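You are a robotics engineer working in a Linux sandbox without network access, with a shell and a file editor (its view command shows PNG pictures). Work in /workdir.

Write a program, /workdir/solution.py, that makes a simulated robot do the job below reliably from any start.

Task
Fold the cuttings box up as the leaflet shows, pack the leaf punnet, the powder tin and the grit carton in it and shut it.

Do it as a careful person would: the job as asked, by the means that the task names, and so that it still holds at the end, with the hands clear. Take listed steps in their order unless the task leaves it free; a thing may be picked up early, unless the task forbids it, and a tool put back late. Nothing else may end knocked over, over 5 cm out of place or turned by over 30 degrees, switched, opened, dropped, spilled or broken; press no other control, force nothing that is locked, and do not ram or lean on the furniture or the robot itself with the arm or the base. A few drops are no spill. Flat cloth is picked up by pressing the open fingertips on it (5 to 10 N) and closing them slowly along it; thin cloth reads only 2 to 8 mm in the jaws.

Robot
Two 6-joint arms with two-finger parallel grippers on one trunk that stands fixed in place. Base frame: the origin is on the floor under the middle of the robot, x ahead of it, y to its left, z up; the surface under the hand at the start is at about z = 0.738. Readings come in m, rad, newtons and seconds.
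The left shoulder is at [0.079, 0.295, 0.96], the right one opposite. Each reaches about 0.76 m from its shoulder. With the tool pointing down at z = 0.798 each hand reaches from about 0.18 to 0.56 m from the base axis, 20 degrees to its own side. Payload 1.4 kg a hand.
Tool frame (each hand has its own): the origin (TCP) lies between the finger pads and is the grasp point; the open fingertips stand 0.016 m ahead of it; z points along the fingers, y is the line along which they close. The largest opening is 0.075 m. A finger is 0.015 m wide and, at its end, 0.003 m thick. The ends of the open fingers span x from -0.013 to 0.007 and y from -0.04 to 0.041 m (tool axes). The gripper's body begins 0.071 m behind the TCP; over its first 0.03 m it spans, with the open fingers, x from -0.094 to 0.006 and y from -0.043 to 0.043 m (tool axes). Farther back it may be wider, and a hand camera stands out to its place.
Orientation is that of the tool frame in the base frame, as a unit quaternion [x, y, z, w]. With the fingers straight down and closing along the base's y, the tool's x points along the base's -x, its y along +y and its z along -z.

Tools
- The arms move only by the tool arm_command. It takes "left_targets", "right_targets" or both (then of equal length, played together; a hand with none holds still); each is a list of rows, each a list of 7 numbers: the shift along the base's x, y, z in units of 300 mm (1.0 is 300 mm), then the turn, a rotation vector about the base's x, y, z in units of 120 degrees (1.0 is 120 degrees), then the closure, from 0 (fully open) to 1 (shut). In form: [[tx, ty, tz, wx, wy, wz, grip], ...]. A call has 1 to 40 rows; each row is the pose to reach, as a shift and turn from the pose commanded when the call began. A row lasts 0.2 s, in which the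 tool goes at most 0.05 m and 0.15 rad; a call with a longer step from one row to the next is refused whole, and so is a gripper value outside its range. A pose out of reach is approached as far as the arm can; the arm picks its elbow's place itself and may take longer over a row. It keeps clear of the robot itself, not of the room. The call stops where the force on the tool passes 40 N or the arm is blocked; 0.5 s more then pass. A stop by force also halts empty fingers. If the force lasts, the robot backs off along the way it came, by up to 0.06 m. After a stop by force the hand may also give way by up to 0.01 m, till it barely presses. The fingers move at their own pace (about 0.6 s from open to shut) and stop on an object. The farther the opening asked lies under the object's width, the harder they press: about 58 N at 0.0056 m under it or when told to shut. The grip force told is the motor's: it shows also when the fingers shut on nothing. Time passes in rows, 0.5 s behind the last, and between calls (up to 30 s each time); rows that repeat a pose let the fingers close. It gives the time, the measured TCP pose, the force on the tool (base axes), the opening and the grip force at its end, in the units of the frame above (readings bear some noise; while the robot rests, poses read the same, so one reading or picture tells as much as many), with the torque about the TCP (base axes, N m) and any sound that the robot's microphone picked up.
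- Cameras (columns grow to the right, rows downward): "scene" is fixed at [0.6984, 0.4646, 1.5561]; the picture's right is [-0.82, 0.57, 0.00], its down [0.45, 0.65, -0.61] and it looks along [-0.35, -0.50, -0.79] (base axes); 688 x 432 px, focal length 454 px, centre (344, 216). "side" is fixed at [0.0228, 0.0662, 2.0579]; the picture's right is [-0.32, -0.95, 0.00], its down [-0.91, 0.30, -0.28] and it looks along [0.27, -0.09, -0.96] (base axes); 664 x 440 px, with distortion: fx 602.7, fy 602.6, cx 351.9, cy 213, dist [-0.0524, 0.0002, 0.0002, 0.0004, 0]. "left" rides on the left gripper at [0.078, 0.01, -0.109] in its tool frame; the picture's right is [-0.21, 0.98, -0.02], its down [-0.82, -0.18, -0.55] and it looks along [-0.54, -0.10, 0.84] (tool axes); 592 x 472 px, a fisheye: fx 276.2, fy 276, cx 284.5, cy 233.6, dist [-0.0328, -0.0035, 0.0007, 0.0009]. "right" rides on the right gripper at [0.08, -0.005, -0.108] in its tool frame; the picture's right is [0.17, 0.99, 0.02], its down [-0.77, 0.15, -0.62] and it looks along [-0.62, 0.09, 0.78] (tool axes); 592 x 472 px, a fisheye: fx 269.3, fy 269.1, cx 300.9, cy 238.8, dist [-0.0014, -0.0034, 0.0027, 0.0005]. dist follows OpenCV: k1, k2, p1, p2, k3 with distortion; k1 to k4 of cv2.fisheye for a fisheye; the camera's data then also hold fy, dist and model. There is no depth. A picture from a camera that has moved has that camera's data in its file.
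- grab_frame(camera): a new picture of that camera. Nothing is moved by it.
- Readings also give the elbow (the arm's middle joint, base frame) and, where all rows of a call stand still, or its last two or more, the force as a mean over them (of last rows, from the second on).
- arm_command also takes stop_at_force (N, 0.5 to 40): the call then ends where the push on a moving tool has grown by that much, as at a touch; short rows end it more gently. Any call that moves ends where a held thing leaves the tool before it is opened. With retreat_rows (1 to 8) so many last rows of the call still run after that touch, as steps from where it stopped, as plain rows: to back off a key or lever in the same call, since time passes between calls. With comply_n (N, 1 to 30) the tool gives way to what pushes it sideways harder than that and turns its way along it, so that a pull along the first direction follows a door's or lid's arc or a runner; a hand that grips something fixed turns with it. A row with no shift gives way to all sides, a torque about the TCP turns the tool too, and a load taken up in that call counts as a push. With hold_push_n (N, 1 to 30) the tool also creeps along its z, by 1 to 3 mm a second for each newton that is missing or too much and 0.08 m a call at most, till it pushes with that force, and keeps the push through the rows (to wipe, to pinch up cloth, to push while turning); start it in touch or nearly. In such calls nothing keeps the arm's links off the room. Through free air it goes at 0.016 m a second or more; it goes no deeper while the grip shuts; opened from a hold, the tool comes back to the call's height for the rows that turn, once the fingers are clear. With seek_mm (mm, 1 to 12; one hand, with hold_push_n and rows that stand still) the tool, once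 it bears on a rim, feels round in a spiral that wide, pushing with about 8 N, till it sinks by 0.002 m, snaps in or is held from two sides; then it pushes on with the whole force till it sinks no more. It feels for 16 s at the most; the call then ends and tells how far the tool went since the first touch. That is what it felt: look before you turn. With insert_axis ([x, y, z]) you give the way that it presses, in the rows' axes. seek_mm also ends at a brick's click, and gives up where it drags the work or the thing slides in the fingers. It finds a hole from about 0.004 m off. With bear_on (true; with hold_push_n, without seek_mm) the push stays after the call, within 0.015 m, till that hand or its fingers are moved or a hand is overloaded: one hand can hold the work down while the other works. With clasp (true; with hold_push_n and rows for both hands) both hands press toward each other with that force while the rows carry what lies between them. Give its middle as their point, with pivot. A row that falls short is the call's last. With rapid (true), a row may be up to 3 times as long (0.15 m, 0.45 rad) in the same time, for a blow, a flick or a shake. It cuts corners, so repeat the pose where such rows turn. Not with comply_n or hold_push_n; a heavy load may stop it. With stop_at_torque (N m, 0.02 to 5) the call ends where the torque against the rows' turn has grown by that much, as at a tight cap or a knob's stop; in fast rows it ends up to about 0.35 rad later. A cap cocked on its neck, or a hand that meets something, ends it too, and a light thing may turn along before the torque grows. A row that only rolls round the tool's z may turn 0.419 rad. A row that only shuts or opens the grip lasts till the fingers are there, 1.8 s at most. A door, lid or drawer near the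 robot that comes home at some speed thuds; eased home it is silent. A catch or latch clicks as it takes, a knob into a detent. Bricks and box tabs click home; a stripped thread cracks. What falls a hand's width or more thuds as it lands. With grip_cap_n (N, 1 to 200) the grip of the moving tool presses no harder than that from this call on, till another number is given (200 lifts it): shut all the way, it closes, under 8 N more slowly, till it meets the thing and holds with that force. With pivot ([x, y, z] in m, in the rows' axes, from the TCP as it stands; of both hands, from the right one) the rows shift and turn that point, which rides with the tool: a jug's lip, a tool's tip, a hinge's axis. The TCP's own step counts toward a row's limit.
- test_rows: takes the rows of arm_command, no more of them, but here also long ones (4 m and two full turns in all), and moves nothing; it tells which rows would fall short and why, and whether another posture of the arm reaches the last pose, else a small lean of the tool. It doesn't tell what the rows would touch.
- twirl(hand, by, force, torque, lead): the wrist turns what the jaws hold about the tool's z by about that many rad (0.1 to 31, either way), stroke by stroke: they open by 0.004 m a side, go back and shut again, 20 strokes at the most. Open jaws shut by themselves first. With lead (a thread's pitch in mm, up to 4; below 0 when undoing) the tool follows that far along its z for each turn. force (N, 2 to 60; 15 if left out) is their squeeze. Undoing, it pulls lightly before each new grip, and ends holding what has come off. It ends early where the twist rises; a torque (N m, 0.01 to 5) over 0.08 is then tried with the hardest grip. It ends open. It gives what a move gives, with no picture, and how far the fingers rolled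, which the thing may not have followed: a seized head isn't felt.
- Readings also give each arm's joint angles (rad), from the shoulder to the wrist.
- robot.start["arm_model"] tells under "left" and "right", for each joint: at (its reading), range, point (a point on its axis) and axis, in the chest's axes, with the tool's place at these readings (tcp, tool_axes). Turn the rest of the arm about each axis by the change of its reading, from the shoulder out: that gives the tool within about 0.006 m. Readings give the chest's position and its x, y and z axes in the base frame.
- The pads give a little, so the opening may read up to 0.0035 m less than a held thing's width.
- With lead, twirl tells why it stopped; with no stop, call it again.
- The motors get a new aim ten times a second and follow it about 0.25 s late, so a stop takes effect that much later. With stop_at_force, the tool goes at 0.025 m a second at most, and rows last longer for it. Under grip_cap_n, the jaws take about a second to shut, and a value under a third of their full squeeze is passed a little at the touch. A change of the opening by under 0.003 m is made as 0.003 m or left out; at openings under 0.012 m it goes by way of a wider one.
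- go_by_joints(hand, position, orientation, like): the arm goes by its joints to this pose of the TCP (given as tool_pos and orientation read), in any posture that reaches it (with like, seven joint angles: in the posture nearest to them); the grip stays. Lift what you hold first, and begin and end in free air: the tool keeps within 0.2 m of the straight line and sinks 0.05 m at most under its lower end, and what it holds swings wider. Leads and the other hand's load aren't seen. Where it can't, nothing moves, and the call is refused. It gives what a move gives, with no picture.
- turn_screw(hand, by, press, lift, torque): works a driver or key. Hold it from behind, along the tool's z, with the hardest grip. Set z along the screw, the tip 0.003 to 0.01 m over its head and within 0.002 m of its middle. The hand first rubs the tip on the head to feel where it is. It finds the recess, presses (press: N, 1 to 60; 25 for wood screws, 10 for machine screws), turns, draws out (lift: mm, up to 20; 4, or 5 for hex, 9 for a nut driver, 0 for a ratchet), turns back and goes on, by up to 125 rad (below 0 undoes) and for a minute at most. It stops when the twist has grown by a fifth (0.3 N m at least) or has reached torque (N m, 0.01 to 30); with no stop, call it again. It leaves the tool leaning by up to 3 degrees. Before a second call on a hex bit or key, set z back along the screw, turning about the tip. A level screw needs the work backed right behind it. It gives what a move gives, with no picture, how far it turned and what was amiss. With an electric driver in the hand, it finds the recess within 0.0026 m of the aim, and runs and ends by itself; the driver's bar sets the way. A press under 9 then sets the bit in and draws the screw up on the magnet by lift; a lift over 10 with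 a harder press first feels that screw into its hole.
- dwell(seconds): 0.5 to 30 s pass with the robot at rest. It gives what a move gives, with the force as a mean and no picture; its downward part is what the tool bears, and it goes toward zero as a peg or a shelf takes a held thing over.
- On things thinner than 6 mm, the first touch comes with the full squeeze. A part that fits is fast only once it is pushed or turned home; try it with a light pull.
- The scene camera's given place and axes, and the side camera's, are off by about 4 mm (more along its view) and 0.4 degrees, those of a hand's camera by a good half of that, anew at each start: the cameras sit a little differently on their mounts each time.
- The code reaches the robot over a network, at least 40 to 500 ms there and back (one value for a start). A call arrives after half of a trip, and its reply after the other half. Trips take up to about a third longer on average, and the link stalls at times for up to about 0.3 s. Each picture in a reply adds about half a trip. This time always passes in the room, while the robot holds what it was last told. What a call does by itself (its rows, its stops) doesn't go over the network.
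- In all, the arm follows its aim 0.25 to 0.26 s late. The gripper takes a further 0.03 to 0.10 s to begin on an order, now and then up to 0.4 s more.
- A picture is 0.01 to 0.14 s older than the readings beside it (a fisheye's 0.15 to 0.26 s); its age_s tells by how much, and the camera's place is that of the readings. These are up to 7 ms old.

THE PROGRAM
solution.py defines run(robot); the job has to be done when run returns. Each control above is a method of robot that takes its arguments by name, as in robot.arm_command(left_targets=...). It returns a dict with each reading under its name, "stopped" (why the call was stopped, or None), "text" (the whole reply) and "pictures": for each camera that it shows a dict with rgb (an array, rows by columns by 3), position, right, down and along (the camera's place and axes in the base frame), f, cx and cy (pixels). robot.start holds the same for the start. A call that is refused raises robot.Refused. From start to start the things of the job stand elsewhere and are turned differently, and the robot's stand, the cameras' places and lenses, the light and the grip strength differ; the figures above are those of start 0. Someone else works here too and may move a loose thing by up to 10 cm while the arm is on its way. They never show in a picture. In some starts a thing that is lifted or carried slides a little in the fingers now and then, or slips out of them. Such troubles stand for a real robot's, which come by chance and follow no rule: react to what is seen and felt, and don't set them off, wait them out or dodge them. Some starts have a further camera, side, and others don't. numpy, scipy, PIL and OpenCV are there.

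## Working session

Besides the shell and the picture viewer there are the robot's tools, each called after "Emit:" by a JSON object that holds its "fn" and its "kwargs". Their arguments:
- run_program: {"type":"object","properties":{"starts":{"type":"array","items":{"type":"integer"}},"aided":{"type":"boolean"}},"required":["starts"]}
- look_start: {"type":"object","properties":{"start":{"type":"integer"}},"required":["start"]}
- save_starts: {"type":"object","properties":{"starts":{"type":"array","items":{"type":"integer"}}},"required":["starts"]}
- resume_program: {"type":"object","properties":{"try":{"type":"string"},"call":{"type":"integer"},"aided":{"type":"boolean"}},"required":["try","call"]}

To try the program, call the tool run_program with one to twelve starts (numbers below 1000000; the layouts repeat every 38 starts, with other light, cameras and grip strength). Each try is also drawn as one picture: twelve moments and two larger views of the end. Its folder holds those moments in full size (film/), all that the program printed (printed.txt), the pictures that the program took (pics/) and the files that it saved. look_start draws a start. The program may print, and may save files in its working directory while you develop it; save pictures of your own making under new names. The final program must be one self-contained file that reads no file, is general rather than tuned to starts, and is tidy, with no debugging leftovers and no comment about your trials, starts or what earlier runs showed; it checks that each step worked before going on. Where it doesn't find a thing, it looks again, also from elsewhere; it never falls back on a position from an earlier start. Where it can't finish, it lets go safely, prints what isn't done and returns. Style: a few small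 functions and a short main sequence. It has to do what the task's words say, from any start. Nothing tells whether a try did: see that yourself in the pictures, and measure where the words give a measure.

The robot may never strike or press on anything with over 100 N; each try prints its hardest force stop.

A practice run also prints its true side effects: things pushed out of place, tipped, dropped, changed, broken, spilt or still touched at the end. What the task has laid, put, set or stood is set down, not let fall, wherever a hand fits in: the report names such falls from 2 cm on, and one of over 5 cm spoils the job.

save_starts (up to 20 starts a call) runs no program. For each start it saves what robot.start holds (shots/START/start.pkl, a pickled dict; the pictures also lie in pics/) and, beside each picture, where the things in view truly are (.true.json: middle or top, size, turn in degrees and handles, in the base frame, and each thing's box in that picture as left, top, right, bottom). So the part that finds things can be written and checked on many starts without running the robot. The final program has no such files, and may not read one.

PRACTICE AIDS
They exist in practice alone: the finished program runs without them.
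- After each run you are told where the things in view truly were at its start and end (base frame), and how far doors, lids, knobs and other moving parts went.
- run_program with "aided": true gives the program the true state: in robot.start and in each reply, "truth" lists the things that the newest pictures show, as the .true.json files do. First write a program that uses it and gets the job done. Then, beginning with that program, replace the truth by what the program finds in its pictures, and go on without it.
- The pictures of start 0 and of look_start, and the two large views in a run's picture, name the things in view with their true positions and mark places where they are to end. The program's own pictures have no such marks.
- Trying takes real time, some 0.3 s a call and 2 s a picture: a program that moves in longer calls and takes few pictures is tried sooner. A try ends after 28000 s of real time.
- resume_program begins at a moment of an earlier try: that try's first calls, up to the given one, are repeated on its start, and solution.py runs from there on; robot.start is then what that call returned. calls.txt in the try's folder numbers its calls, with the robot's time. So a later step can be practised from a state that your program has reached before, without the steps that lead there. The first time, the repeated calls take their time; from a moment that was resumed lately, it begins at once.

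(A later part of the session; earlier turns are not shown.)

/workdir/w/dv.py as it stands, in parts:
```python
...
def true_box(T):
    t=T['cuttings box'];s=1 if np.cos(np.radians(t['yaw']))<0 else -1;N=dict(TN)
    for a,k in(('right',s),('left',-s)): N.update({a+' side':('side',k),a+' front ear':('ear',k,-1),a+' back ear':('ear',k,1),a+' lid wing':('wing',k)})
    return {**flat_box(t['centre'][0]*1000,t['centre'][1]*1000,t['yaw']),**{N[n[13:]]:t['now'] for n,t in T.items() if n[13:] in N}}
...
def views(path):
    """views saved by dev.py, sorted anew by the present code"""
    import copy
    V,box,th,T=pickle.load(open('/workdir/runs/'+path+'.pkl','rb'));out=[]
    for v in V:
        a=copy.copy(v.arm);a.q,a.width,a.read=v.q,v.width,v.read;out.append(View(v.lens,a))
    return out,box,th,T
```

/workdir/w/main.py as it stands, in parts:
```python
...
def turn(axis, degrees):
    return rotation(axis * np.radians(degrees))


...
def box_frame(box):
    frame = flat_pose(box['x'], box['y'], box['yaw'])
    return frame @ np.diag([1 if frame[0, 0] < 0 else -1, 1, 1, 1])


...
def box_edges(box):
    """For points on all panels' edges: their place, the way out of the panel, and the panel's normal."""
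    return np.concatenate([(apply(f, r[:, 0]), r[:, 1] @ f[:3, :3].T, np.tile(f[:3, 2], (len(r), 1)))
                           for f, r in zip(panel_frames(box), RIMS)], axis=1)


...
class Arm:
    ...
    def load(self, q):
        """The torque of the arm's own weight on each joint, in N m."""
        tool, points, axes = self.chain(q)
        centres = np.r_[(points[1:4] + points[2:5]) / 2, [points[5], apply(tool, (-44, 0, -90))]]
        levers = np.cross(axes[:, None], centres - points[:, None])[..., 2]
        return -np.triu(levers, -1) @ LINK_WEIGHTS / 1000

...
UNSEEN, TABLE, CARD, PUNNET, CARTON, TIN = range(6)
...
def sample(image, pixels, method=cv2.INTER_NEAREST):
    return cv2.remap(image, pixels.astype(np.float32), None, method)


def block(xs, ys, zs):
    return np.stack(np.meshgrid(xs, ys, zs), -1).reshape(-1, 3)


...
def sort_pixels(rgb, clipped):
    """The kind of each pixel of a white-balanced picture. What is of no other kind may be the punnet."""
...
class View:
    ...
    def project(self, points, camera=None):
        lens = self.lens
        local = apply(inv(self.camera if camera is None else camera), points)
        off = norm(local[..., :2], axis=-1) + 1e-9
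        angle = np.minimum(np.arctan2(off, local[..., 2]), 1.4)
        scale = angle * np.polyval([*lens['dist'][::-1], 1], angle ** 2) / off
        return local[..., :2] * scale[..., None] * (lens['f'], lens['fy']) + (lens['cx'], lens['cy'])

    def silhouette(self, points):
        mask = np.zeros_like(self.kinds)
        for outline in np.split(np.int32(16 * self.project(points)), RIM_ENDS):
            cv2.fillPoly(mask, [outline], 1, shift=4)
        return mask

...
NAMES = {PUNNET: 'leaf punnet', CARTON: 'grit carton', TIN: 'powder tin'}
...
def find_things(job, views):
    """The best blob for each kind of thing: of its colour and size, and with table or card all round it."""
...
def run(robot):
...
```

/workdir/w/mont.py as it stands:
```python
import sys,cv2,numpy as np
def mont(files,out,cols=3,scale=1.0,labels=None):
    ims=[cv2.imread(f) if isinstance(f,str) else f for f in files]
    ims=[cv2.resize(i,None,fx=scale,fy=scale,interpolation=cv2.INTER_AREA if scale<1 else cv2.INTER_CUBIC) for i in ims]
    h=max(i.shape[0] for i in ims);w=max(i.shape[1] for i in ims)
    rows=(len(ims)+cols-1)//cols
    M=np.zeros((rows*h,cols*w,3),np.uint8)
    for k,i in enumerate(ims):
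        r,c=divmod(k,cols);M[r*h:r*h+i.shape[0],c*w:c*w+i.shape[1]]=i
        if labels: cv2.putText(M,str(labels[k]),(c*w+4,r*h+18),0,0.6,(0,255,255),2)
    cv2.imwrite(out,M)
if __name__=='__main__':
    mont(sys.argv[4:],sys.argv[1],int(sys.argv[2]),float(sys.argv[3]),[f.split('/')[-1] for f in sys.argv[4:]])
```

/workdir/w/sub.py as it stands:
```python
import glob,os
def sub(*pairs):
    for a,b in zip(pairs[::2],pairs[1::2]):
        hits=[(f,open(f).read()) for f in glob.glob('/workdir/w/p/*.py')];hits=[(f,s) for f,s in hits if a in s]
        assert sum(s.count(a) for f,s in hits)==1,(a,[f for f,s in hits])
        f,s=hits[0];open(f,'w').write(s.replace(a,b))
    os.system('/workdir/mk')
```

```bash
cd /workdir && cp w/main.py w/final_v3.py; sed -n 44,85p runs/096_start620/calls.txt | cut -c1-160 | tr '\n' ';'; ls runs/096_start620/pics | grep png | tr '\n' ' '; cat sol; cat lq; sed -n 1,200p w/dev.py | head -90
```

```text
44 81.9 s arm_command;45 82.0 s grab_frame;46 82.2 s grab_frame;47 84.1 s arm_command;48 84.3 s grab_frame;49 84.5 s grab_frame;50 87.0 s arm_command;51 87.1 s grab_frame;52 87.3 s grab_frame;53 89.3 s arm_command;54 89.4 s grab_frame;55 89.6 s grab_frame;56 91.5 s arm_command;57 92.7 s arm_command;58 95.7 s arm_command;59 97.1 s arm_command;60 97.3 s grab_frame;61 99.1 s arm_command;62 102.6 s arm_command;63 102.7 s grab_frame;64 102.9 s grab_frame;65 104.9 s arm_command;66 105.0 s grab_frame;67 105.2 s grab_frame;68 107.8 s arm_command;69 107.9 s grab_frame;70 108.1 s grab_frame;71 110.0 s arm_command;72 110.1 s grab_frame;73 110.3 s grab_frame;74 112.2 s arm_command;75 113.5 s arm_command;76 116.3 s arm_command;77 117.8 s arm_command;78 117.9 s grab_frame;79 119.7 s arm_command;80 123.2 s arm_command;81 123.3 s grab_frame;82 123.5 s grab_frame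;83 125.5 s arm_command;84 125.6 s grab_frame;85 125.8 s grab_frame;000_left.png 000_right.png 000_scene.png 000_side.png 003_left.png 004_right.png 007_left.png 008_right.png 010_left.png 011_right.png 014_left.png 015_right.png 022_right.png 038_left.png 054_left.png 058_left.png 059_right.png 061_left.png 062_right.png 065_left.png 066_right.png 068_left.png 069_right.png 075_left.png 079_left.png 080_right.png 083_left.png 084_right.png 086_left.png 087_right.png 089_left.png 090_right.png 096_left.png 100_left.png 101_right.png 103_left.png 104_right.png 107_left.png 108_right.png 110_left.png 111_right.png 117_left.png 120_left.png 121_right.png 124_left.png 125_right.png 127_left.png 128_right.png 130_left.png 131_right.png 137_left.png 141_left.png 142_right.png 144_left.png 145_right.png 147_left.png 148_right.png 150_left.png 151_right.png 157_left.png 167_left.png 170_left.png 171_right.png 173_left.png 174_right.png 177_left.png 178_right.png 180_left.png 181_right.png 186_left.png 190_left.png 191_right.png 193_left.png 194_right.png 196_left.png 197_right.png 199_left.png 200_right.png #!/bin/bash
printf "import sys;sys.path.insert(0,'/workdir/w')\nimport dev\ndef run(robot): dev.run(robot,$1)\n" > /workdir/solution.py
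#!/bin/bash
# ./lq RUN from to : log without things, looks' moves and small ear/side changes
W=400 /workdir/lg $1 $2 $3 | grep -v "look:\|see_box:" | sed -E 's/ +(punnet|der tin|carton)=\[[^]]*\]//g; s/ (ear..|side.)=(8[3-9]|9[0-2])(\([0-9]+\))?//g; s/([a-z_]+):[0-9]+ /\1 /; s/ [0-9]+cpu//; s/\.[0-9] / /g' | cut -c1-${W:-140}
"""dev wrapper round main.py: logs calls, truth against vision, saves states and views"""
import sys,os,pickle,time,traceback,shutil,copy
import main
from dv import *
SKIP=('play','go','both','move','send','see','rise','park','<listcomp>','see_box','spread_arms','arm_command','grab_frame','call','<dictcomp>','wrapped','look_')
class Proxy:
    def __init__(s,robot):
        s.r=robot;s.start=robot.start;s.Refused=robot.Refused;s.n=0;s.T={};s.raw={};s.G=np.eye(4);s.told={};s.f=open('log.txt','w');s.job=None;s.clock=0
        os.makedirs('st',exist_ok=True);os.makedirs('v',exist_ok=True);shutil.copy('/workdir/w/main.py','main_.py');s.truth(robot.start)
    def say(s,*a,**k): print(*a,**k,file=s.f,flush=True)
    def truth(s,r):
        if r.get('truth'): s.raw.update(things(r['truth']));s.shift()
        s.clock=r.get('clock',s.clock)
    def shift(s):
        s.T={n:{**t,'centre':apply(s.G,1000*np.array(t['centre']))/1000,'yaw':t.get('yaw',0)+np.degrees(np.arctan2(s.G[1,0],s.G[0,0]))} if 'centre' in t else t for n,t in s.raw.items()}
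    def changes(s):
        if 'cuttings box' not in s.T: return ''
        b=true_box(s.T);b['tilt']=s.T['cuttings box'].get('tilt',0) or 0
        t={k:v for k,v in b.items() if abs(v-s.told.get(k,0))>.95};s.told.update(t);out=' '.join(f'{short(k)}={v:.0f}' for k,v in t.items())
        for n,x in s.T.items():
            if not n.startswith('cuttings') and 'centre' in x:
                c=np.array(x['centre'])*1000
                if n in s.told and norm(c-s.told[n])>2: out+=f' {n[-7:]}={c.round().astype(int)}'
                if n not in s.told or norm(c-s.told[n])>2: s.told[n]=c
        return out
    def caller(s):
        f=sys._getframe(1)
        while f.f_code.co_name in SKIP: f=f.f_back
        return f'{f.f_code.co_name}:{f.f_lineno}'
    def arm_command(s,**k):
        r=s.r.arm_command(**k);s.n+=1;s.truth(r);out=[];s.last=r
        for a in s.job.arms:
            if a.name+'_targets' in k:
                b=copy.copy(a);b.note(r);F=s.job.frame;e=gap(a.goal,b.tip())
                out.append(f"{'FK'[a is s.job.rear]}{a.name[0]} at{apply(inv(F),a.goal[:3,3]).round().astype(int)} off{(e[:3]@F[:3,:3]).round().astype(int)} w{b.width:.1f}".replace('  ',' ').replace('  ',' ').replace('[ ','['))
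        extra=[l for l in r['text'].split('\n') if l and not l.startswith(('left_','right_','chest','clock','left joints','right joints','stops so far'))]
        s.say(s.n,f'{s.clock:.0f}s',s.caller(),*out,'|',s.changes(),*(['!!',*extra] if extra else []))
        return r
    def grab_frame(s,**k):
        r=s.r.grab_frame(**k);s.n+=1;s.truth(r);return r
    def go_by_joints(s,**k):
        try: r=s.r.go_by_joints(**k)
        except s.Refused as e: s.n+=1;s.say(s.n,f'{s.clock:.0f}s settle:0 | !! refused',e);raise
        s.n+=1;s.truth(r);s.say(s.n,f'{s.clock:.0f}s settle:0',k['hand'],(1000*(np.array(r[k['hand']+'_tool_pos'])-k['position'])).round(1),'|',r['stopped']);return r
    def dwell(s,**k):
        r=s.r.dwell(**k);s.n+=1;s.truth(r);return r
    def save(s):
        pickle.dump(({k:[] if k=='series' else v for k,v in vars(s.job).items() if k!='robot'},s.n,s.raw,s.G),open(f'st/{s.n}.pkl','wb'))
def wrap(owner,name,after=None,before=None):
    f=getattr(owner,name)
    def wrapped(*a,**k):
        if before: before(*a,**k)
        t=time.process_time();r=f(*a,**k);wrap.took=time.process_time()-t
        if after: after(r,*a,**k)
        return r
    setattr(owner,name,wrapped)
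def setup(robot):
    P=Proxy(robot)
    def made(r,job,*a): P.job=job
    wrap(Job,'__init__',made)
    def seen(views,job,*a,**k): pickle.dump((views,dict(job.box),dict(job.things),P.T),open(f'v/{P.n}.pkl','wb'))
    def state(v): return {k:x for k,x in vars(v).items() if k in('lens','arm','q','mount','camera','width','read')}
    View.__getstate__=state
    def viewed(r,v,pic,arm): v.width,v.read=arm.width,arm.read
    wrap(View,'__init__',viewed)
    wrap(Job,'see',seen);wrap(Job,'move',lambda *a,**k:P.save())
    def looked(r,job,*a,**k):
        if 'cuttings box' in P.T:
            t=true_box(P.T);t['yaw']=nearest(t['yaw'],job.box['yaw'],360);P.say('LOOK',P.n,f'{wrap.took:.0f}cpu','err:',show(job.box,t,1.5),'|',P.changes())
        else: P.say('LOOK',P.n,show(job.box,tol=3))
        P.save()
    wrap(Job,'look',looked)
    def found(r,*a,**k):
        P.say('THINGS',P.n,*[f"{NAMES[k][-6:]} {t.place[:2].round()} {t.length:.0f}x{t.width:.0f}"+(f" err{(t.place-1000*np.array(P.T[NAMES[k]]['centre']))[:2].round()} {nearest(t.heading-P.T[NAMES[k]].get('yaw',0),0):.0f}deg;" if NAMES[k] in P.T else ';') for k,t in r.items()])
    wrap(main,'find_things',found)
    def cal(r,arms,series):
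        t=true_box(P.raw);P.G=flat_pose(*map(r.get,PLACE))@inv(flat_pose(*map(t.get,PLACE)))@pose(-Z*(1000*P.raw['cuttings box']['centre'][2]-1.5));P.shift();P.changes()
        P.say('CAL',P.n,[len(s) for _,s in series],show(r),'true',show(t),f'{wrap.took:.0f}cpu')
    wrap(main,'calibrate',cal)
    def step(name,f):
        def wrapped(job): P.say('STEP',P.n,name);P.save();f(job)
        return name,wrapped
    main.STEPS=tuple(step(*s) for s in main.STEPS)
    return P
def run(robot,first=0,last=99,state=None,do=None):
    P=setup(robot);main.STEPS=main.STEPS[first:last+1]
    if do: main.STEPS=(('extra',do),)+main.STEPS
    if state:
        d,P.n,T,P.G=pickle.load(open('/workdir/runs/'+state+'.pkl','rb'));P.raw={**T,**P.raw};P.shift()
        def init(job,robot): vars(job).update(d);job.robot=robot;P.job=job
```

View /workdir/runs/096_start620/film.png

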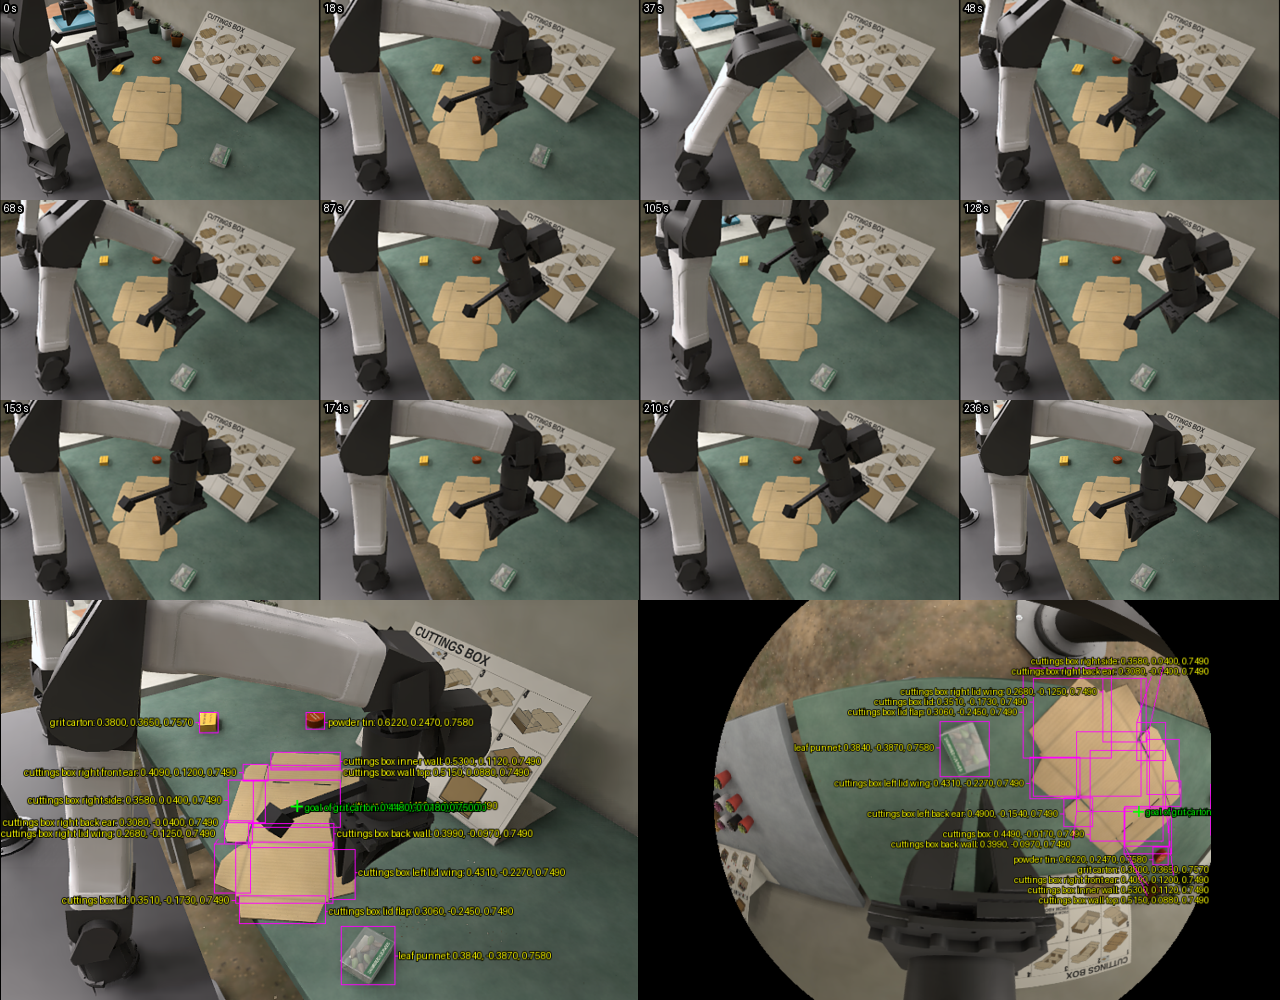

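```bash
cd /workdir/w && cat ../runs/096_start620/pics/054_left.json | head -c 900; echo; cat dv.py | head -50; cat > t20.py <<'E'
import sys,cv2,numpy as np,json
from main import *
COL=np.uint8([[0,0,0],[40,120,40],[100,160,200],[255,255,255],[0,255,255],[0,0,255]])
def kinds(p):
    im=cv2.imread(p);rgb=cv2.GaussianBlur(im[...,::-1].astype(np.float32),(0,0),.8)
    g=rgb[400:440,270:330].reshape(-1,3)+8
    cl=rgb[...,0]>240;rgb=(rgb+8)/np.median(g/g[:,1:2],axis=0)
    return im,rgb,sort_pixels(rgb,cl)
if __name__=='__main__':
    out=[]
    for n in sys.argv[2:]:
        im,rgb,k=kinds(f'../runs/{sys.argv[1]}/pics/{n}.png');out.append(np.vstack([im[60:360,120:480],COL[k][60:360,120:480]]))
    cv2.imwrite('a.png',np.hstack(out))
E
python t20.py 096_start620 054_left 075_left 157_left 065_left
```

```text
{"position": [0.5098, 0.2729, 0.9043], "right": [0.2792, 0.9536, 0.113], "down": [0.4573, -0.2355, 0.8576], "along": [0.8444, -0.1878, -0.5018], "f": 296.1, "cx": 293.9, "cy": 250.2, "fy": 295.9, "dist": [-0.035, -0.0084, 0.001, 0.0012], "model": "fisheye", "age_s": 0.214}
"""dev helpers"""
from main import *
from cam import load,boxframe
from mont import mont
import pickle,time
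np.set_printoptions(suppress=True,linewidth=200,precision=2)
COL=np.uint8([(0,0,0),(60,110,40),(90,140,190),(220,220,220),(0,255,255),(0,0,255)])
def draw(v,box=None):
    im=v.lens['rgb'][...,::-1].copy()
    if box:
        for o in np.split(np.int32(16*v.project(box_edges(box)[0])),RIM_ENDS): cv2.polylines(im,[o],True,(255,0,255),1,cv2.LINE_AA,4)
    return im
TN={'front wall':'front','wall top':'top','inner wall':'inner','back wall':'back','lid':'lid','lid flap':'flap'}
def things(tr): return {t['name']:t for t in (tr['things'] if isinstance(tr,dict) else tr)}
def true_box(T):
    t=T['cuttings box'];s=1 if np.cos(np.radians(t['yaw']))<0 else -1;N=dict(TN)
    for a,k in(('right',s),('left',-s)): N.update({a+' side':('side',k),a+' front ear':('ear',k,-1),a+' back ear':('ear',k,1),a+' lid wing':('wing',k)})
    return {**flat_box(t['centre'][0]*1000,t['centre'][1]*1000,t['yaw']),**{N[n[13:]]:t['now'] for n,t in T.items() if n[13:] in N}}
def short(k): return k if isinstance(k,str) else k[0]+''.join('+-'[v<0] for v in k[1:])
def show(b,ref=None,tol=.5): return ' '.join(f'{short(k)}={v:.0f}'+(f'({ref[k]:.0f})' if ref else '') for k,v in b.items() if abs(v-(ref[k] if ref else 0))>tol)
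def views(path):
    """views saved by dev.py, sorted anew by the present code"""
    import copy
    V,box,th,T=pickle.load(open('/workdir/runs/'+path+'.pkl','rb'));out=[]
    for v in V:
        a=copy.copy(v.arm);a.q,a.width,a.read=v.q,v.width,v.read;out.append(View(v.lens,a))
    return out,box,th,T
```

View /workdir/w/a.png

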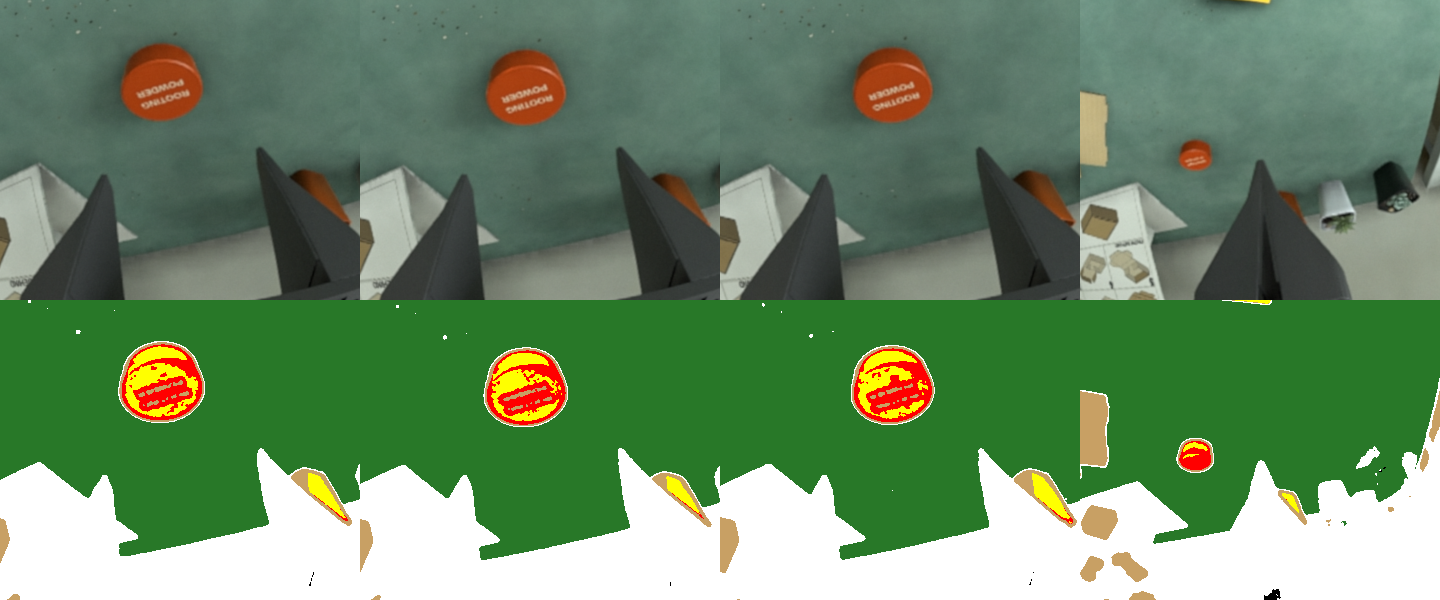

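```bash
cd /workdir/w; cat > t21.py <<'E'
"""colour statistics of tin / carton / card pixels in recorded views"""
from dv import *
import glob,os,re
from multiprocessing import Pool
def bal(v):
    rgb=cv2.GaussianBlur(v.lens['rgb'].astype(np.float32),(0,0),.8)
    grey=sample(rgb,v.project(block([0],range(-22,23,2),range(-90,-70,2)),v.mount)[None])[0]+8
    return (rgb+8)/np.median(grey/grey[:,1:2],axis=0)
def one(run):
    out=[]
    for p in sorted(glob.glob(run+'/v/*.pkl'),key=lambda p:int(os.path.basename(p)[:-4])):
        try: V,box,th,T=views(p[len('/workdir/runs/'):-4])
        except Exception as e: continue
        for v in V:
            rgb=bal(v);m=np.zeros(v.kinds.shape,np.uint8);far=np.zeros_like(m)
            if 'cuttings box' in T:
                m=cv2.erode(v.silhouette(box_edges(true_box(T))[0]),np.ones((7,7)))*CARD
            for k,n in NAMES.items():
                if n not in T: m[:]=0;continue
                c=np.array(T[n]['centre'])*1000
                ring=lambda r,z:np.array([c+turn(Z,a)@X*r+z*Z for a in range(0,360,30)])
                cv2.fillConvexPoly(m,cv2.convexHull(np.int32(v.project(np.r_[ring(48 if k!=TIN else 33,-11),ring(48 if k!=TIN else 33,12)]))),0)
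            for k,n in NAMES.items():
                if n in T:
                    c=np.array(T[n]['centre'])*1000
                    if norm(c-v.camera[:3,3])<400: cv2.fillConvexPoly(m,cv2.convexHull(np.int32(v.project(np.array([c+turn(Z,a)@X*18+10*Z for a in range(0,360,30)])))),k)
            m[v.kinds==UNSEEN]=0
            for k in (CARD,CARTON,TIN):
                px=rgb[m==k]
                if len(px)>100: out.append((run.split('/')[-1],int(os.path.basename(p)[:-4]),v.arm.name,k,px[np.random.randint(0,len(px),1500 if k==CARD else 300)]))
    return out
if __name__=='__main__':
    runs={}
    for r in sorted(glob.glob('/workdir/runs/0[6-9]*_start*')):
        if len(glob.glob(r+'/v/*.pkl'))>30: runs[r.split('start')[1]]=r
    print(len(runs))
    with Pool(8) as P: R=sum(P.map(one,list(runs.values())),[])
    pickle.dump(R,open('/tmp/col.pkl','wb'));print(len(R))
E
nproc; time OMP_NUM_THREADS=1 python t21.py; cat > t22.py <<'E'
from dv import *
import t20
R=pickle.load(open('/tmp/col.pkl','rb'))
S=380;im=np.zeros((760,760,3))
def put(px,ch):
    r,y=np.moveaxis(-np.diff(np.log(px)),-1,0)
    H=np.histogram2d(1.8-y,r+.2,760,[[0,2],[0,2]])[0]
    im[...,ch]=np.maximum(im[...,ch],np.clip(np.log1p(H)*70,0,255))
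for k,ch in((CARD,0),(CARTON,1),(TIN,2)): put(np.concatenate([x[4] for x in R if x[3]==k]),ch)
im=np.uint8(im)
_,rgb,_=t20.kinds('../runs/096_start620/pics/054_left.png')
for p in rgb[110:180:3,250:315:3].reshape(-1,3):
    r,y=-np.diff(np.log(p));cv2.circle(im,(int((r+.2)*S),int((1.8-y)*S)),1,(255,255,255),-1)
for t in np.arange(0,1.8,.2):
    cv2.line(im,(int((t+.2)*S),0),(int((t+.2)*S),760),(70,70,70));cv2.line(im,(0,int((1.8-t)*S)),(760,int((1.8-t)*S)),(70,70,70))
    cv2.putText(im,f'{t:.1f}',(int((t+.2)*S),750),0,.4,(255,255,255));cv2.putText(im,f'{t:.1f}',(2,int((1.8-t)*S)),0,.4,(255,255,255))
cv2.imwrite('a.png',im)
E
python t22.py
```

```text
2
74
6223
real	1m28.397s
user	2m43.817s
sys	0m7.376s
```

View /workdir/w/a.png

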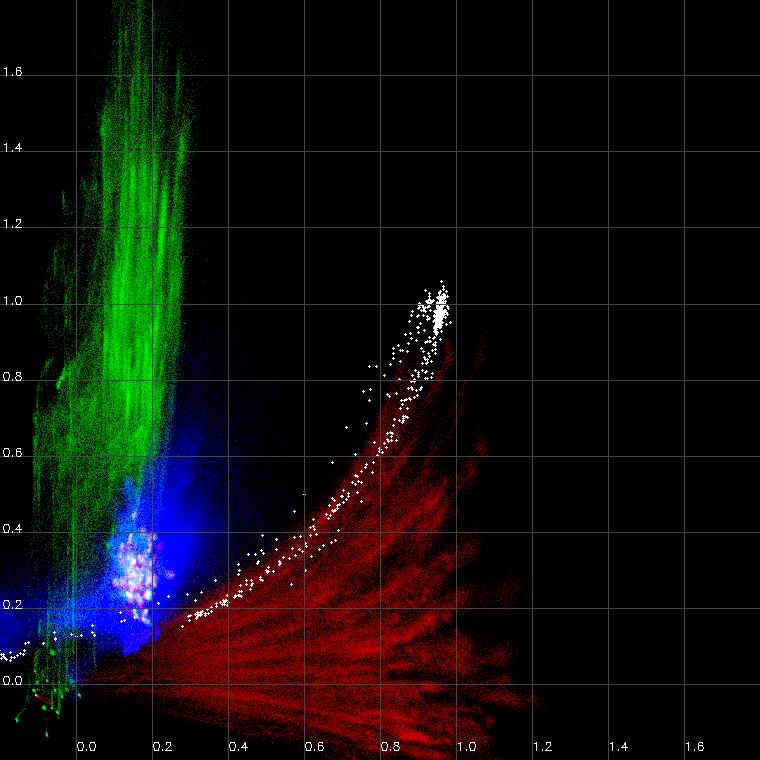

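```bash
cd /workdir/w && python -c "
from sub import sub
sub('TIN: (red > yellow) & (','TIN: (red > yellow.clip(max=.7)) & (')" && cat > t23.py <<'E'
"""find_things with the old and the new colour rule on recorded surveys and close looks"""
from dv import *
import main,final_v3,glob,os,types
from multiprocessing import Pool
NEW,OLD=main.sort_pixels,final_v3.sort_pixels
def one(run):
    ps=sorted(glob.glob(run+'/v/*.pkl'),key=lambda p:int(os.path.basename(p)[:-4]));ps=[p[len('/workdir/runs/'):-4] for p in ps]
    groups=[ps[:4]]+[[p] for p in ps[4:] if (lambda V:len(V)==1 and V[0].width>60)(pickle.load(open('/workdir/runs/'+p+'.pkl','rb'))[0])]
    out=[];n=0
    for g in groups:
        res=[]
        for f in (OLD,NEW):
            main.sort_pixels=f;L=[views(p) for p in g]
            res.append(find_things(types.SimpleNamespace(frame=box_frame(L[0][1])),sum((l[0] for l in L),[])))
        n+=1
        for k in NAMES:
            a,b=(r.get(k) for r in res)
            if (a is None)!=(b is None) or a and norm(a.place-b.place)>1.5:
                t=L[0][3].get(NAMES[k]);out.append(f"{g[0]} {NAMES[k]} old {a and a.place[:2].round()} new {b and b.place[:2].round()} true {t and (np.array(t['centre'][:2])*1000).round()}")
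    return n,out
if __name__=='__main__':
    runs={}
    for r in sorted(glob.glob('/workdir/runs/0[6-9]*_start*')):
        if len(glob.glob(r+'/v/*.pkl'))>30: runs[r.split('start')[1]]=r
    with Pool(2) as P: R=P.map(one,list(runs.values()))
    print(sum(r[0] for r in R),'looks');L=sum((r[1] for r in R),[]);print(len(L));print('\n'.join(L[:40]))
E
time OMP_NUM_THREADS=1 timeout 570 python t23.py
```

```text
804 looks
1
069_start10/v/330 grit carton old [349. -61.] new [349. -63.] true [349. -64.]
real	2m38.912s
user	4m22.956s
sys	0m27.171s
```

```bash
cd /workdir && cp w/main.py solution.py && cp w/main.py w/final_v4.py && awk 'length>120' solution.py | wc -l && diff w/final_v3.py solution.py
```

```text
0
304c304
<              TIN: (red > yellow) & ((red > .58) | (red > .4) & (rgb[..., 0] - rgb[..., 1] > 55)),
---
>              TIN: (red > yellow.clip(max=.7)) & ((red > .58) | (red > .4) & (rgb[..., 0] - rgb[..., 1] > 55)),
```

Emit:
{"fn": "run_program", "kwargs": {"starts": [620,624,625,626,627,628,629,630,631,632,633,634]}}

```text
start 620: the program ran to its end; ended at 924 s after 358 calls; force stops 0; side effects: none; picture: runs/097_start620/film.png
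truly, at the start (base frame, m): cuttings box middle [0.449, -0.017, 0.749], turned 148.0 degrees; leaf punnet middle [0.531, -0.375, 0.758], turned 35.0 degrees; cuttings box inside top [0.448, -0.018, 0.75], turned 148.0 degrees; powder tin middle [0.619, 0.249, 0.758], turned -87.0 degrees; grit carton middle [0.414, 0.256, 0.757], turned 51.0 degrees; cuttings box right lid wing middle [0.268, -0.125, 0.749], turned to 0.0 degrees (shut 90.0, open 0.0); cuttings box right back ear middle [0.308, -0.04, 0.749], turned to 0.0 degrees (shut 90.0, open 0.0); cuttings box lid middle [0.351, -0.173, 0.749], turned to 0.0 degrees (shut 90.0, open 0.0); cuttings box back wall middle [0.399, -0.097, 0.749], turned to -0.0 degrees (shut 90.0, open 0.0); cuttings box lid flap middle [0.306, -0.245, 0.749], turned to 0.0 degrees (shut 90.0, open 0.0); cuttings box right side middle [0.358, 0.04, 0.749], turned to -0.0 degrees (shut 90.0, open 0.0); cuttings box left lid wing middle [0.431, -0.227, 0.749], turned to 0.0 degrees (shut 90.0, open 0.0); cuttings box left back ear middle [0.49, -0.154, 0.749], turned to 0.0 degrees (shut 90.0, open 0.0); cuttings box right front ear middle [0.409, 0.12, 0.749], turned to -0.0 degrees (shut 90.0, open 0.0); cuttings box left side middle [0.54, -0.074, 0.749], turned to -0.0 degrees (shut 90.0, open 0.0); cuttings box front wall middle [0.5, 0.063, 0.749], turned to -0.0 degrees (shut 90.0, open 0.0)
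truly, at the end (base frame, m): cuttings box middle [0.38, 0.047, 0.749], turned -178.0 degrees; leaf punnet middle [0.414, 0.046, 0.761], turned 91.0 degrees; cuttings box inside top [0.38, 0.045, 0.75], turned -178.0 degrees; powder tin middle [0.347, 0.074, 0.761], turned -168.0 degrees; grit carton middle [0.349, 0.018, 0.76], turned 1.0 degrees; cuttings box wall top middle [0.378, 0.113, 0.8], turned to 85.6 degrees (shut 90.0, open 0.0); cuttings box front wall middle [0.378, 0.116, 0.774], turned to 89.4 degrees (shut 90.0, open 0.0); cuttings box inner wall middle [0.378, 0.109, 0.775], turned to 93.6 degrees (shut 90.0, open 0.0); cuttings box right front ear middle [0.326, 0.111, 0.774], turned to 89.6 degrees (shut 90.0, open 0.0); cuttings box lid flap middle [0.378, 0.105, 0.773], turned to 85.0 degrees (shut 90.0, open 0.0); cuttings box left front ear middle [0.43, 0.114, 0.774], turned to 89.6 degrees (shut 90.0, open 0.0); cuttings box lid middle [0.38, 0.04, 0.797], turned to 94.8 degrees (shut 90.0, open 0.0); cuttings box right side middle [0.298, 0.044, 0.774], turned to 89.7 degrees (shut 90.0, open 0.0); cuttings box right lid wing middle [0.303, 0.04, 0.778], turned to 89.9 degrees (shut 90.0, open 0.0); cuttings box left side middle [0.461, 0.049, 0.774], turned to 89.7 degrees (shut 90.0, open 0.0); cuttings box left lid wing middle [0.455, 0.044, 0.778], turned to 94.9 degrees (shut 90.0, open 0.0)
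truly, parts that move: cuttings box right lid wing turns from 90 (shut) to 0 (open) degrees: 0 at the start, 0 to 172 on the way, 89.9 at the end; cuttings box right back ear turns from 90 (shut) to 0 (open) degrees: 0 at the start, -70 to 142.8 on the way, 89.5 at the end; cuttings box lid turns from 90 (shut) to 0 (open) degrees: 0 at the start, -0.9 to 94.8 on the way, 94.8 at the end; cuttings box back wall turns from 90 (shut) to 0 (open) degrees: -0 at the start, -1.4 to 90.5 on the way, 87.7 at the end; cuttings box lid flap turns from 90 (shut) to 0 (open) degrees: 0 at the start, 0 to 135.3 on the way, 85 at the end; cuttings box right side turns from 90 (shut) to 0 (open) degrees: -0 at the start, -0 to 158.2 on the way, 89.7 at the end; cuttings box left lid wing turns from 90 (shut) to 0 (open) degrees: 0 at the start, 0 to 172 on the way, 94.9 at the end; cuttings box left back ear turns from 90 (shut) to 0 (open) degrees: 0 at the start, -71.7 to 143.4 on the way, 89.5 at the end
The box is folded, packed and shut.

start 624: the program ran to its end; ended at 891 s after 355 calls; force stops 0; side effects: none; picture: runs/097_start624/film.png
truly, at the start (base frame, m): cuttings box middle [0.516, 0.021, 0.742], turned 3.0 degrees; leaf punnet middle [0.304, 0.102, 0.751], turned -129.0 degrees; cuttings box inside top [0.516, 0.022, 0.744], turned 3.0 degrees; powder tin middle [0.34, 0.348, 0.752], turned 99.0 degrees; grit carton middle [0.554, -0.247, 0.751], turned -18.0 degrees; cuttings box left lid wing middle [0.411, 0.203, 0.742], turned to 0.0 degrees (shut 90.0, open 0.0); cuttings box left front ear middle [0.414, -0.079, 0.742], turned to -0.0 degrees (shut 90.0, open 0.0); cuttings box left back ear middle [0.405, 0.11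, 0.742], turned to 0.0 degrees (shut 90.0, open 0.0); cuttings box left side middle [0.409, 0.015, 0.742], turned to -0.0 degrees (shut 90.0, open 0.0); cuttings box lid middle [0.507, 0.205, 0.742], turned to 0.0 degrees (shut 90.0, open 0.0); cuttings box lid flap middle [0.503, 0.289, 0.742], turned to 0.0 degrees (shut 90.0, open 0.0); cuttings box back wall middle [0.512, 0.115, 0.742], turned to -0.0 degrees (shut 90.0, open 0.0); cuttings box wall top middle [0.522, -0.103, 0.742], turned to -0.0 degrees (shut 90.0, open 0.0); cuttings box inner wall middle [0.523, -0.131, 0.742], turned to -0.0 degrees (shut 90.0, open 0.0); cuttings box front wall middle [0.521, -0.074, 0.742], turned to -0.0 degrees (shut 90.0, open 0.0); cuttings box right lid wing middle [0.603, 0.212, 0.742], turned to 0.0 degrees (shut 90.0, open 0.0)
truly, at the end (base frame, m): cuttings box middle [0.383, -0.048, 0.742], turned 0.0 degrees; leaf punnet middle [0.414, -0.043, 0.754], turned -90.0 degrees; cuttings box inside top [0.383, -0.047, 0.744], turned 0.0 degrees; powder tin middle [0.349, -0.01, 0.755], turned -3.0 degrees; grit carton middle [0.349, -0.068, 0.754], turned -1.0 degrees; cuttings box wall top middle [0.382, -0.115, 0.794], turned to 88.3 degrees (shut 90.0, open 0.0); cuttings box front wall middle [0.382, -0.118, 0.768], turned to 89.4 degrees (shut 90.0, open 0.0); cuttings box left front ear middle [0.33, -0.114, 0.768], turned to 89.6 degrees (shut 90.0, open 0.0); cuttings box inner wall middle [0.382, -0.111, 0.768], turned to 90.9 degrees (shut 90.0, open 0.0); cuttings box lid flap middle [0.382, -0.106, 0.768], turned to 85.5 degrees (shut 90.0, open 0.0); cuttings box right front ear middle [0.434, -0.115, 0.768], turned to 89.6 degrees (shut 90.0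, open 0.0); cuttings box lid middle [0.383, -0.041, 0.791], turned to 94.3 degrees (shut 90.0, open 0.0); cuttings box left side middle [0.301, -0.048, 0.768], turned to 89.7 degrees (shut 90.0, open 0.0); cuttings box left lid wing middle [0.305, -0.043, 0.772], turned to 89.8 degrees (shut 90.0, open 0.0); cuttings box right side middle [0.464, -0.049, 0.768], turned to 89.7 degrees (shut 90.0, open 0.0); cuttings box right lid wing middle [0.458, -0.044, 0.772], turned to 94.8 degrees (shut 90.0, open 0.0)
truly, parts that move: cuttings box left lid wing turns from 90 (shut) to 0 (open) degrees: 0 at the start, 0 to 172 on the way, 89.8 at the end; cuttings box left front ear turns from 90 (shut) to 0 (open) degrees: -0 at the start, -71 to 142.7 on the way, 89.6 at the end; cuttings box left back ear turns from 90 (shut) to 0 (open) degrees: 0 at the start, -70.9 to 142.9 on the way, 89.5 at the end; cuttings box left side turns from 90 (shut) to 0 (open) degrees: -0 at the start, -0 to 158.5 on the way, 89.7 at the end; cuttings box lid turns from 90 (shut) to 0 (open) degrees: 0 at the start, -0.9 to 94.4 on the way, 94.3 at the end; cuttings box lid flap turns from 90 (shut) to 0 (open) degrees: 0 at the start, 0 to 138.1 on the way, 85.5 at the end; cuttings box back wall turns from 90 (shut) to 0 (open) degrees: -0 at the start, -1.9 to 90.5 on the way, 87.7 at the end; cuttings box wall top turns from 90 (shut) to 0 (open) degrees: -0 at the start, -0 to 97.9 on the way, 88.3 at the end
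The box is folded, packed and shut.

start 625: the program ran to its end; ended at 888 s after 357 calls; force stops 0; side effects: none; picture: runs/097_start625/film.png
truly, at the start (base frame, m): cuttings box middle [0.337, -0.099, 0.733], turned -164.0 degrees; leaf punnet middle [0.288, -0.455, 0.742], turned 151.0 degrees; cuttings box inside top [0.337, -0.1, 0.735], turned -164.0 degrees; powder tin middle [0.504, 0.053, 0.743], turned 82.0 degrees; grit carton middle [0.343, 0.187, 0.742], turned 107.0 degrees; cuttings box right lid wing middle [0.294, -0.305, 0.733], turned to 0.0 degrees (shut 90.0, open 0.0); cuttings box wall top middle [0.304, 0.02, 0.733], turned to -0.0 degrees (shut 90.0, open 0.0); cuttings box inner wall middle [0.296, 0.048, 0.733], turned to -0.0 degrees (shut 90.0, open 0.0); cuttings box front wall middle [0.311, -0.007, 0.733], turned to -0.0 degrees (shut 90.0, open 0.0); cuttings box lid middle [0.386, -0.276, 0.733], turned to 0.0 degrees (shut 90.0, open 0.0); cuttings box right front ear middle [0.208, -0.036, 0.733], turned to -0.0 degrees (shut 90.0, open 0.0); cuttings box right back ear middle [0.259, -0.218, 0.733], turned to 0.0 degrees (shut 90.0, open 0.0); cuttings box back wall middle [0.362, -0.19, 0.733], turned to -0.0 degrees (shut 90.0, open 0.0); cuttings box lid flap middle [0.409, -0.358, 0.733], turned to 0.0 degrees (shut 90.0, open 0.0); cuttings box left front ear middle [0.414, 0.022, 0.733], turned to -0.0 degrees (shut 90.0, open 0.0); cuttings box right side middle [0.234, -0.127, 0.733], turned to -0.0 degrees (shut 90.0, open 0.0)
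truly, at the end (base frame, m): cuttings box middle [0.376, 0.048, 0.733], turned 179.0 degrees; leaf punnet middle [0.411, 0.04, 0.745], turned -91.0 degrees; powder tin middle [0.342, 0.076, 0.746], turned 20.0 degrees; grit carton middle [0.345, 0.02, 0.745], turned 179.0 degrees; cuttings box wall top middle [0.376, 0.114, 0.785], turned to 87.2 degrees (shut 90.0, open 0.0); cuttings box front wall middle [0.376, 0.117, 0.759], turned to 89.4 degrees (shut 90.0, open 0.0); cuttings box right front ear middle [0.324, 0.114, 0.759], turned to 89.6 degrees (shut 90.0, open 0.0); cuttings box inner wall middle [0.376, 0.11, 0.759], turned to 92.0 degrees (shut 90.0, open 0.0); cuttings box lid flap middle [0.376, 0.105, 0.759], turned to 85.4 degrees (shut 90.0, open 0.0); cuttings box left front ear middle [0.429, 0.113, 0.759], turned to 89.6 degrees (shut 90.0, open 0.0); cuttings box lid middle [0.376, 0.041, 0.782], turned to 94.3 degrees (shut 90.0, open 0.0); cuttings box right side middle [0.294, 0.049, 0.759], turned to 89.7 degrees (shut 90.0, open 0.0); cuttings box right lid wing middle [0.299, 0.044, 0.763], turned to 90.4 degrees (shut 90.0, open 0.0); cuttings box left side middle [0.457, 0.047, 0.759], turned to 89.7 degrees (shut 90.0, open 0.0); cuttings box left lid wing middle [0.451, 0.042, 0.763], turned to 94.7 degrees (shut 90.0, open 0.0); cuttings box back wall middle [0.375, -0.022, 0.759], turned to 87.7 degrees (shut 90.0, open 0.0)
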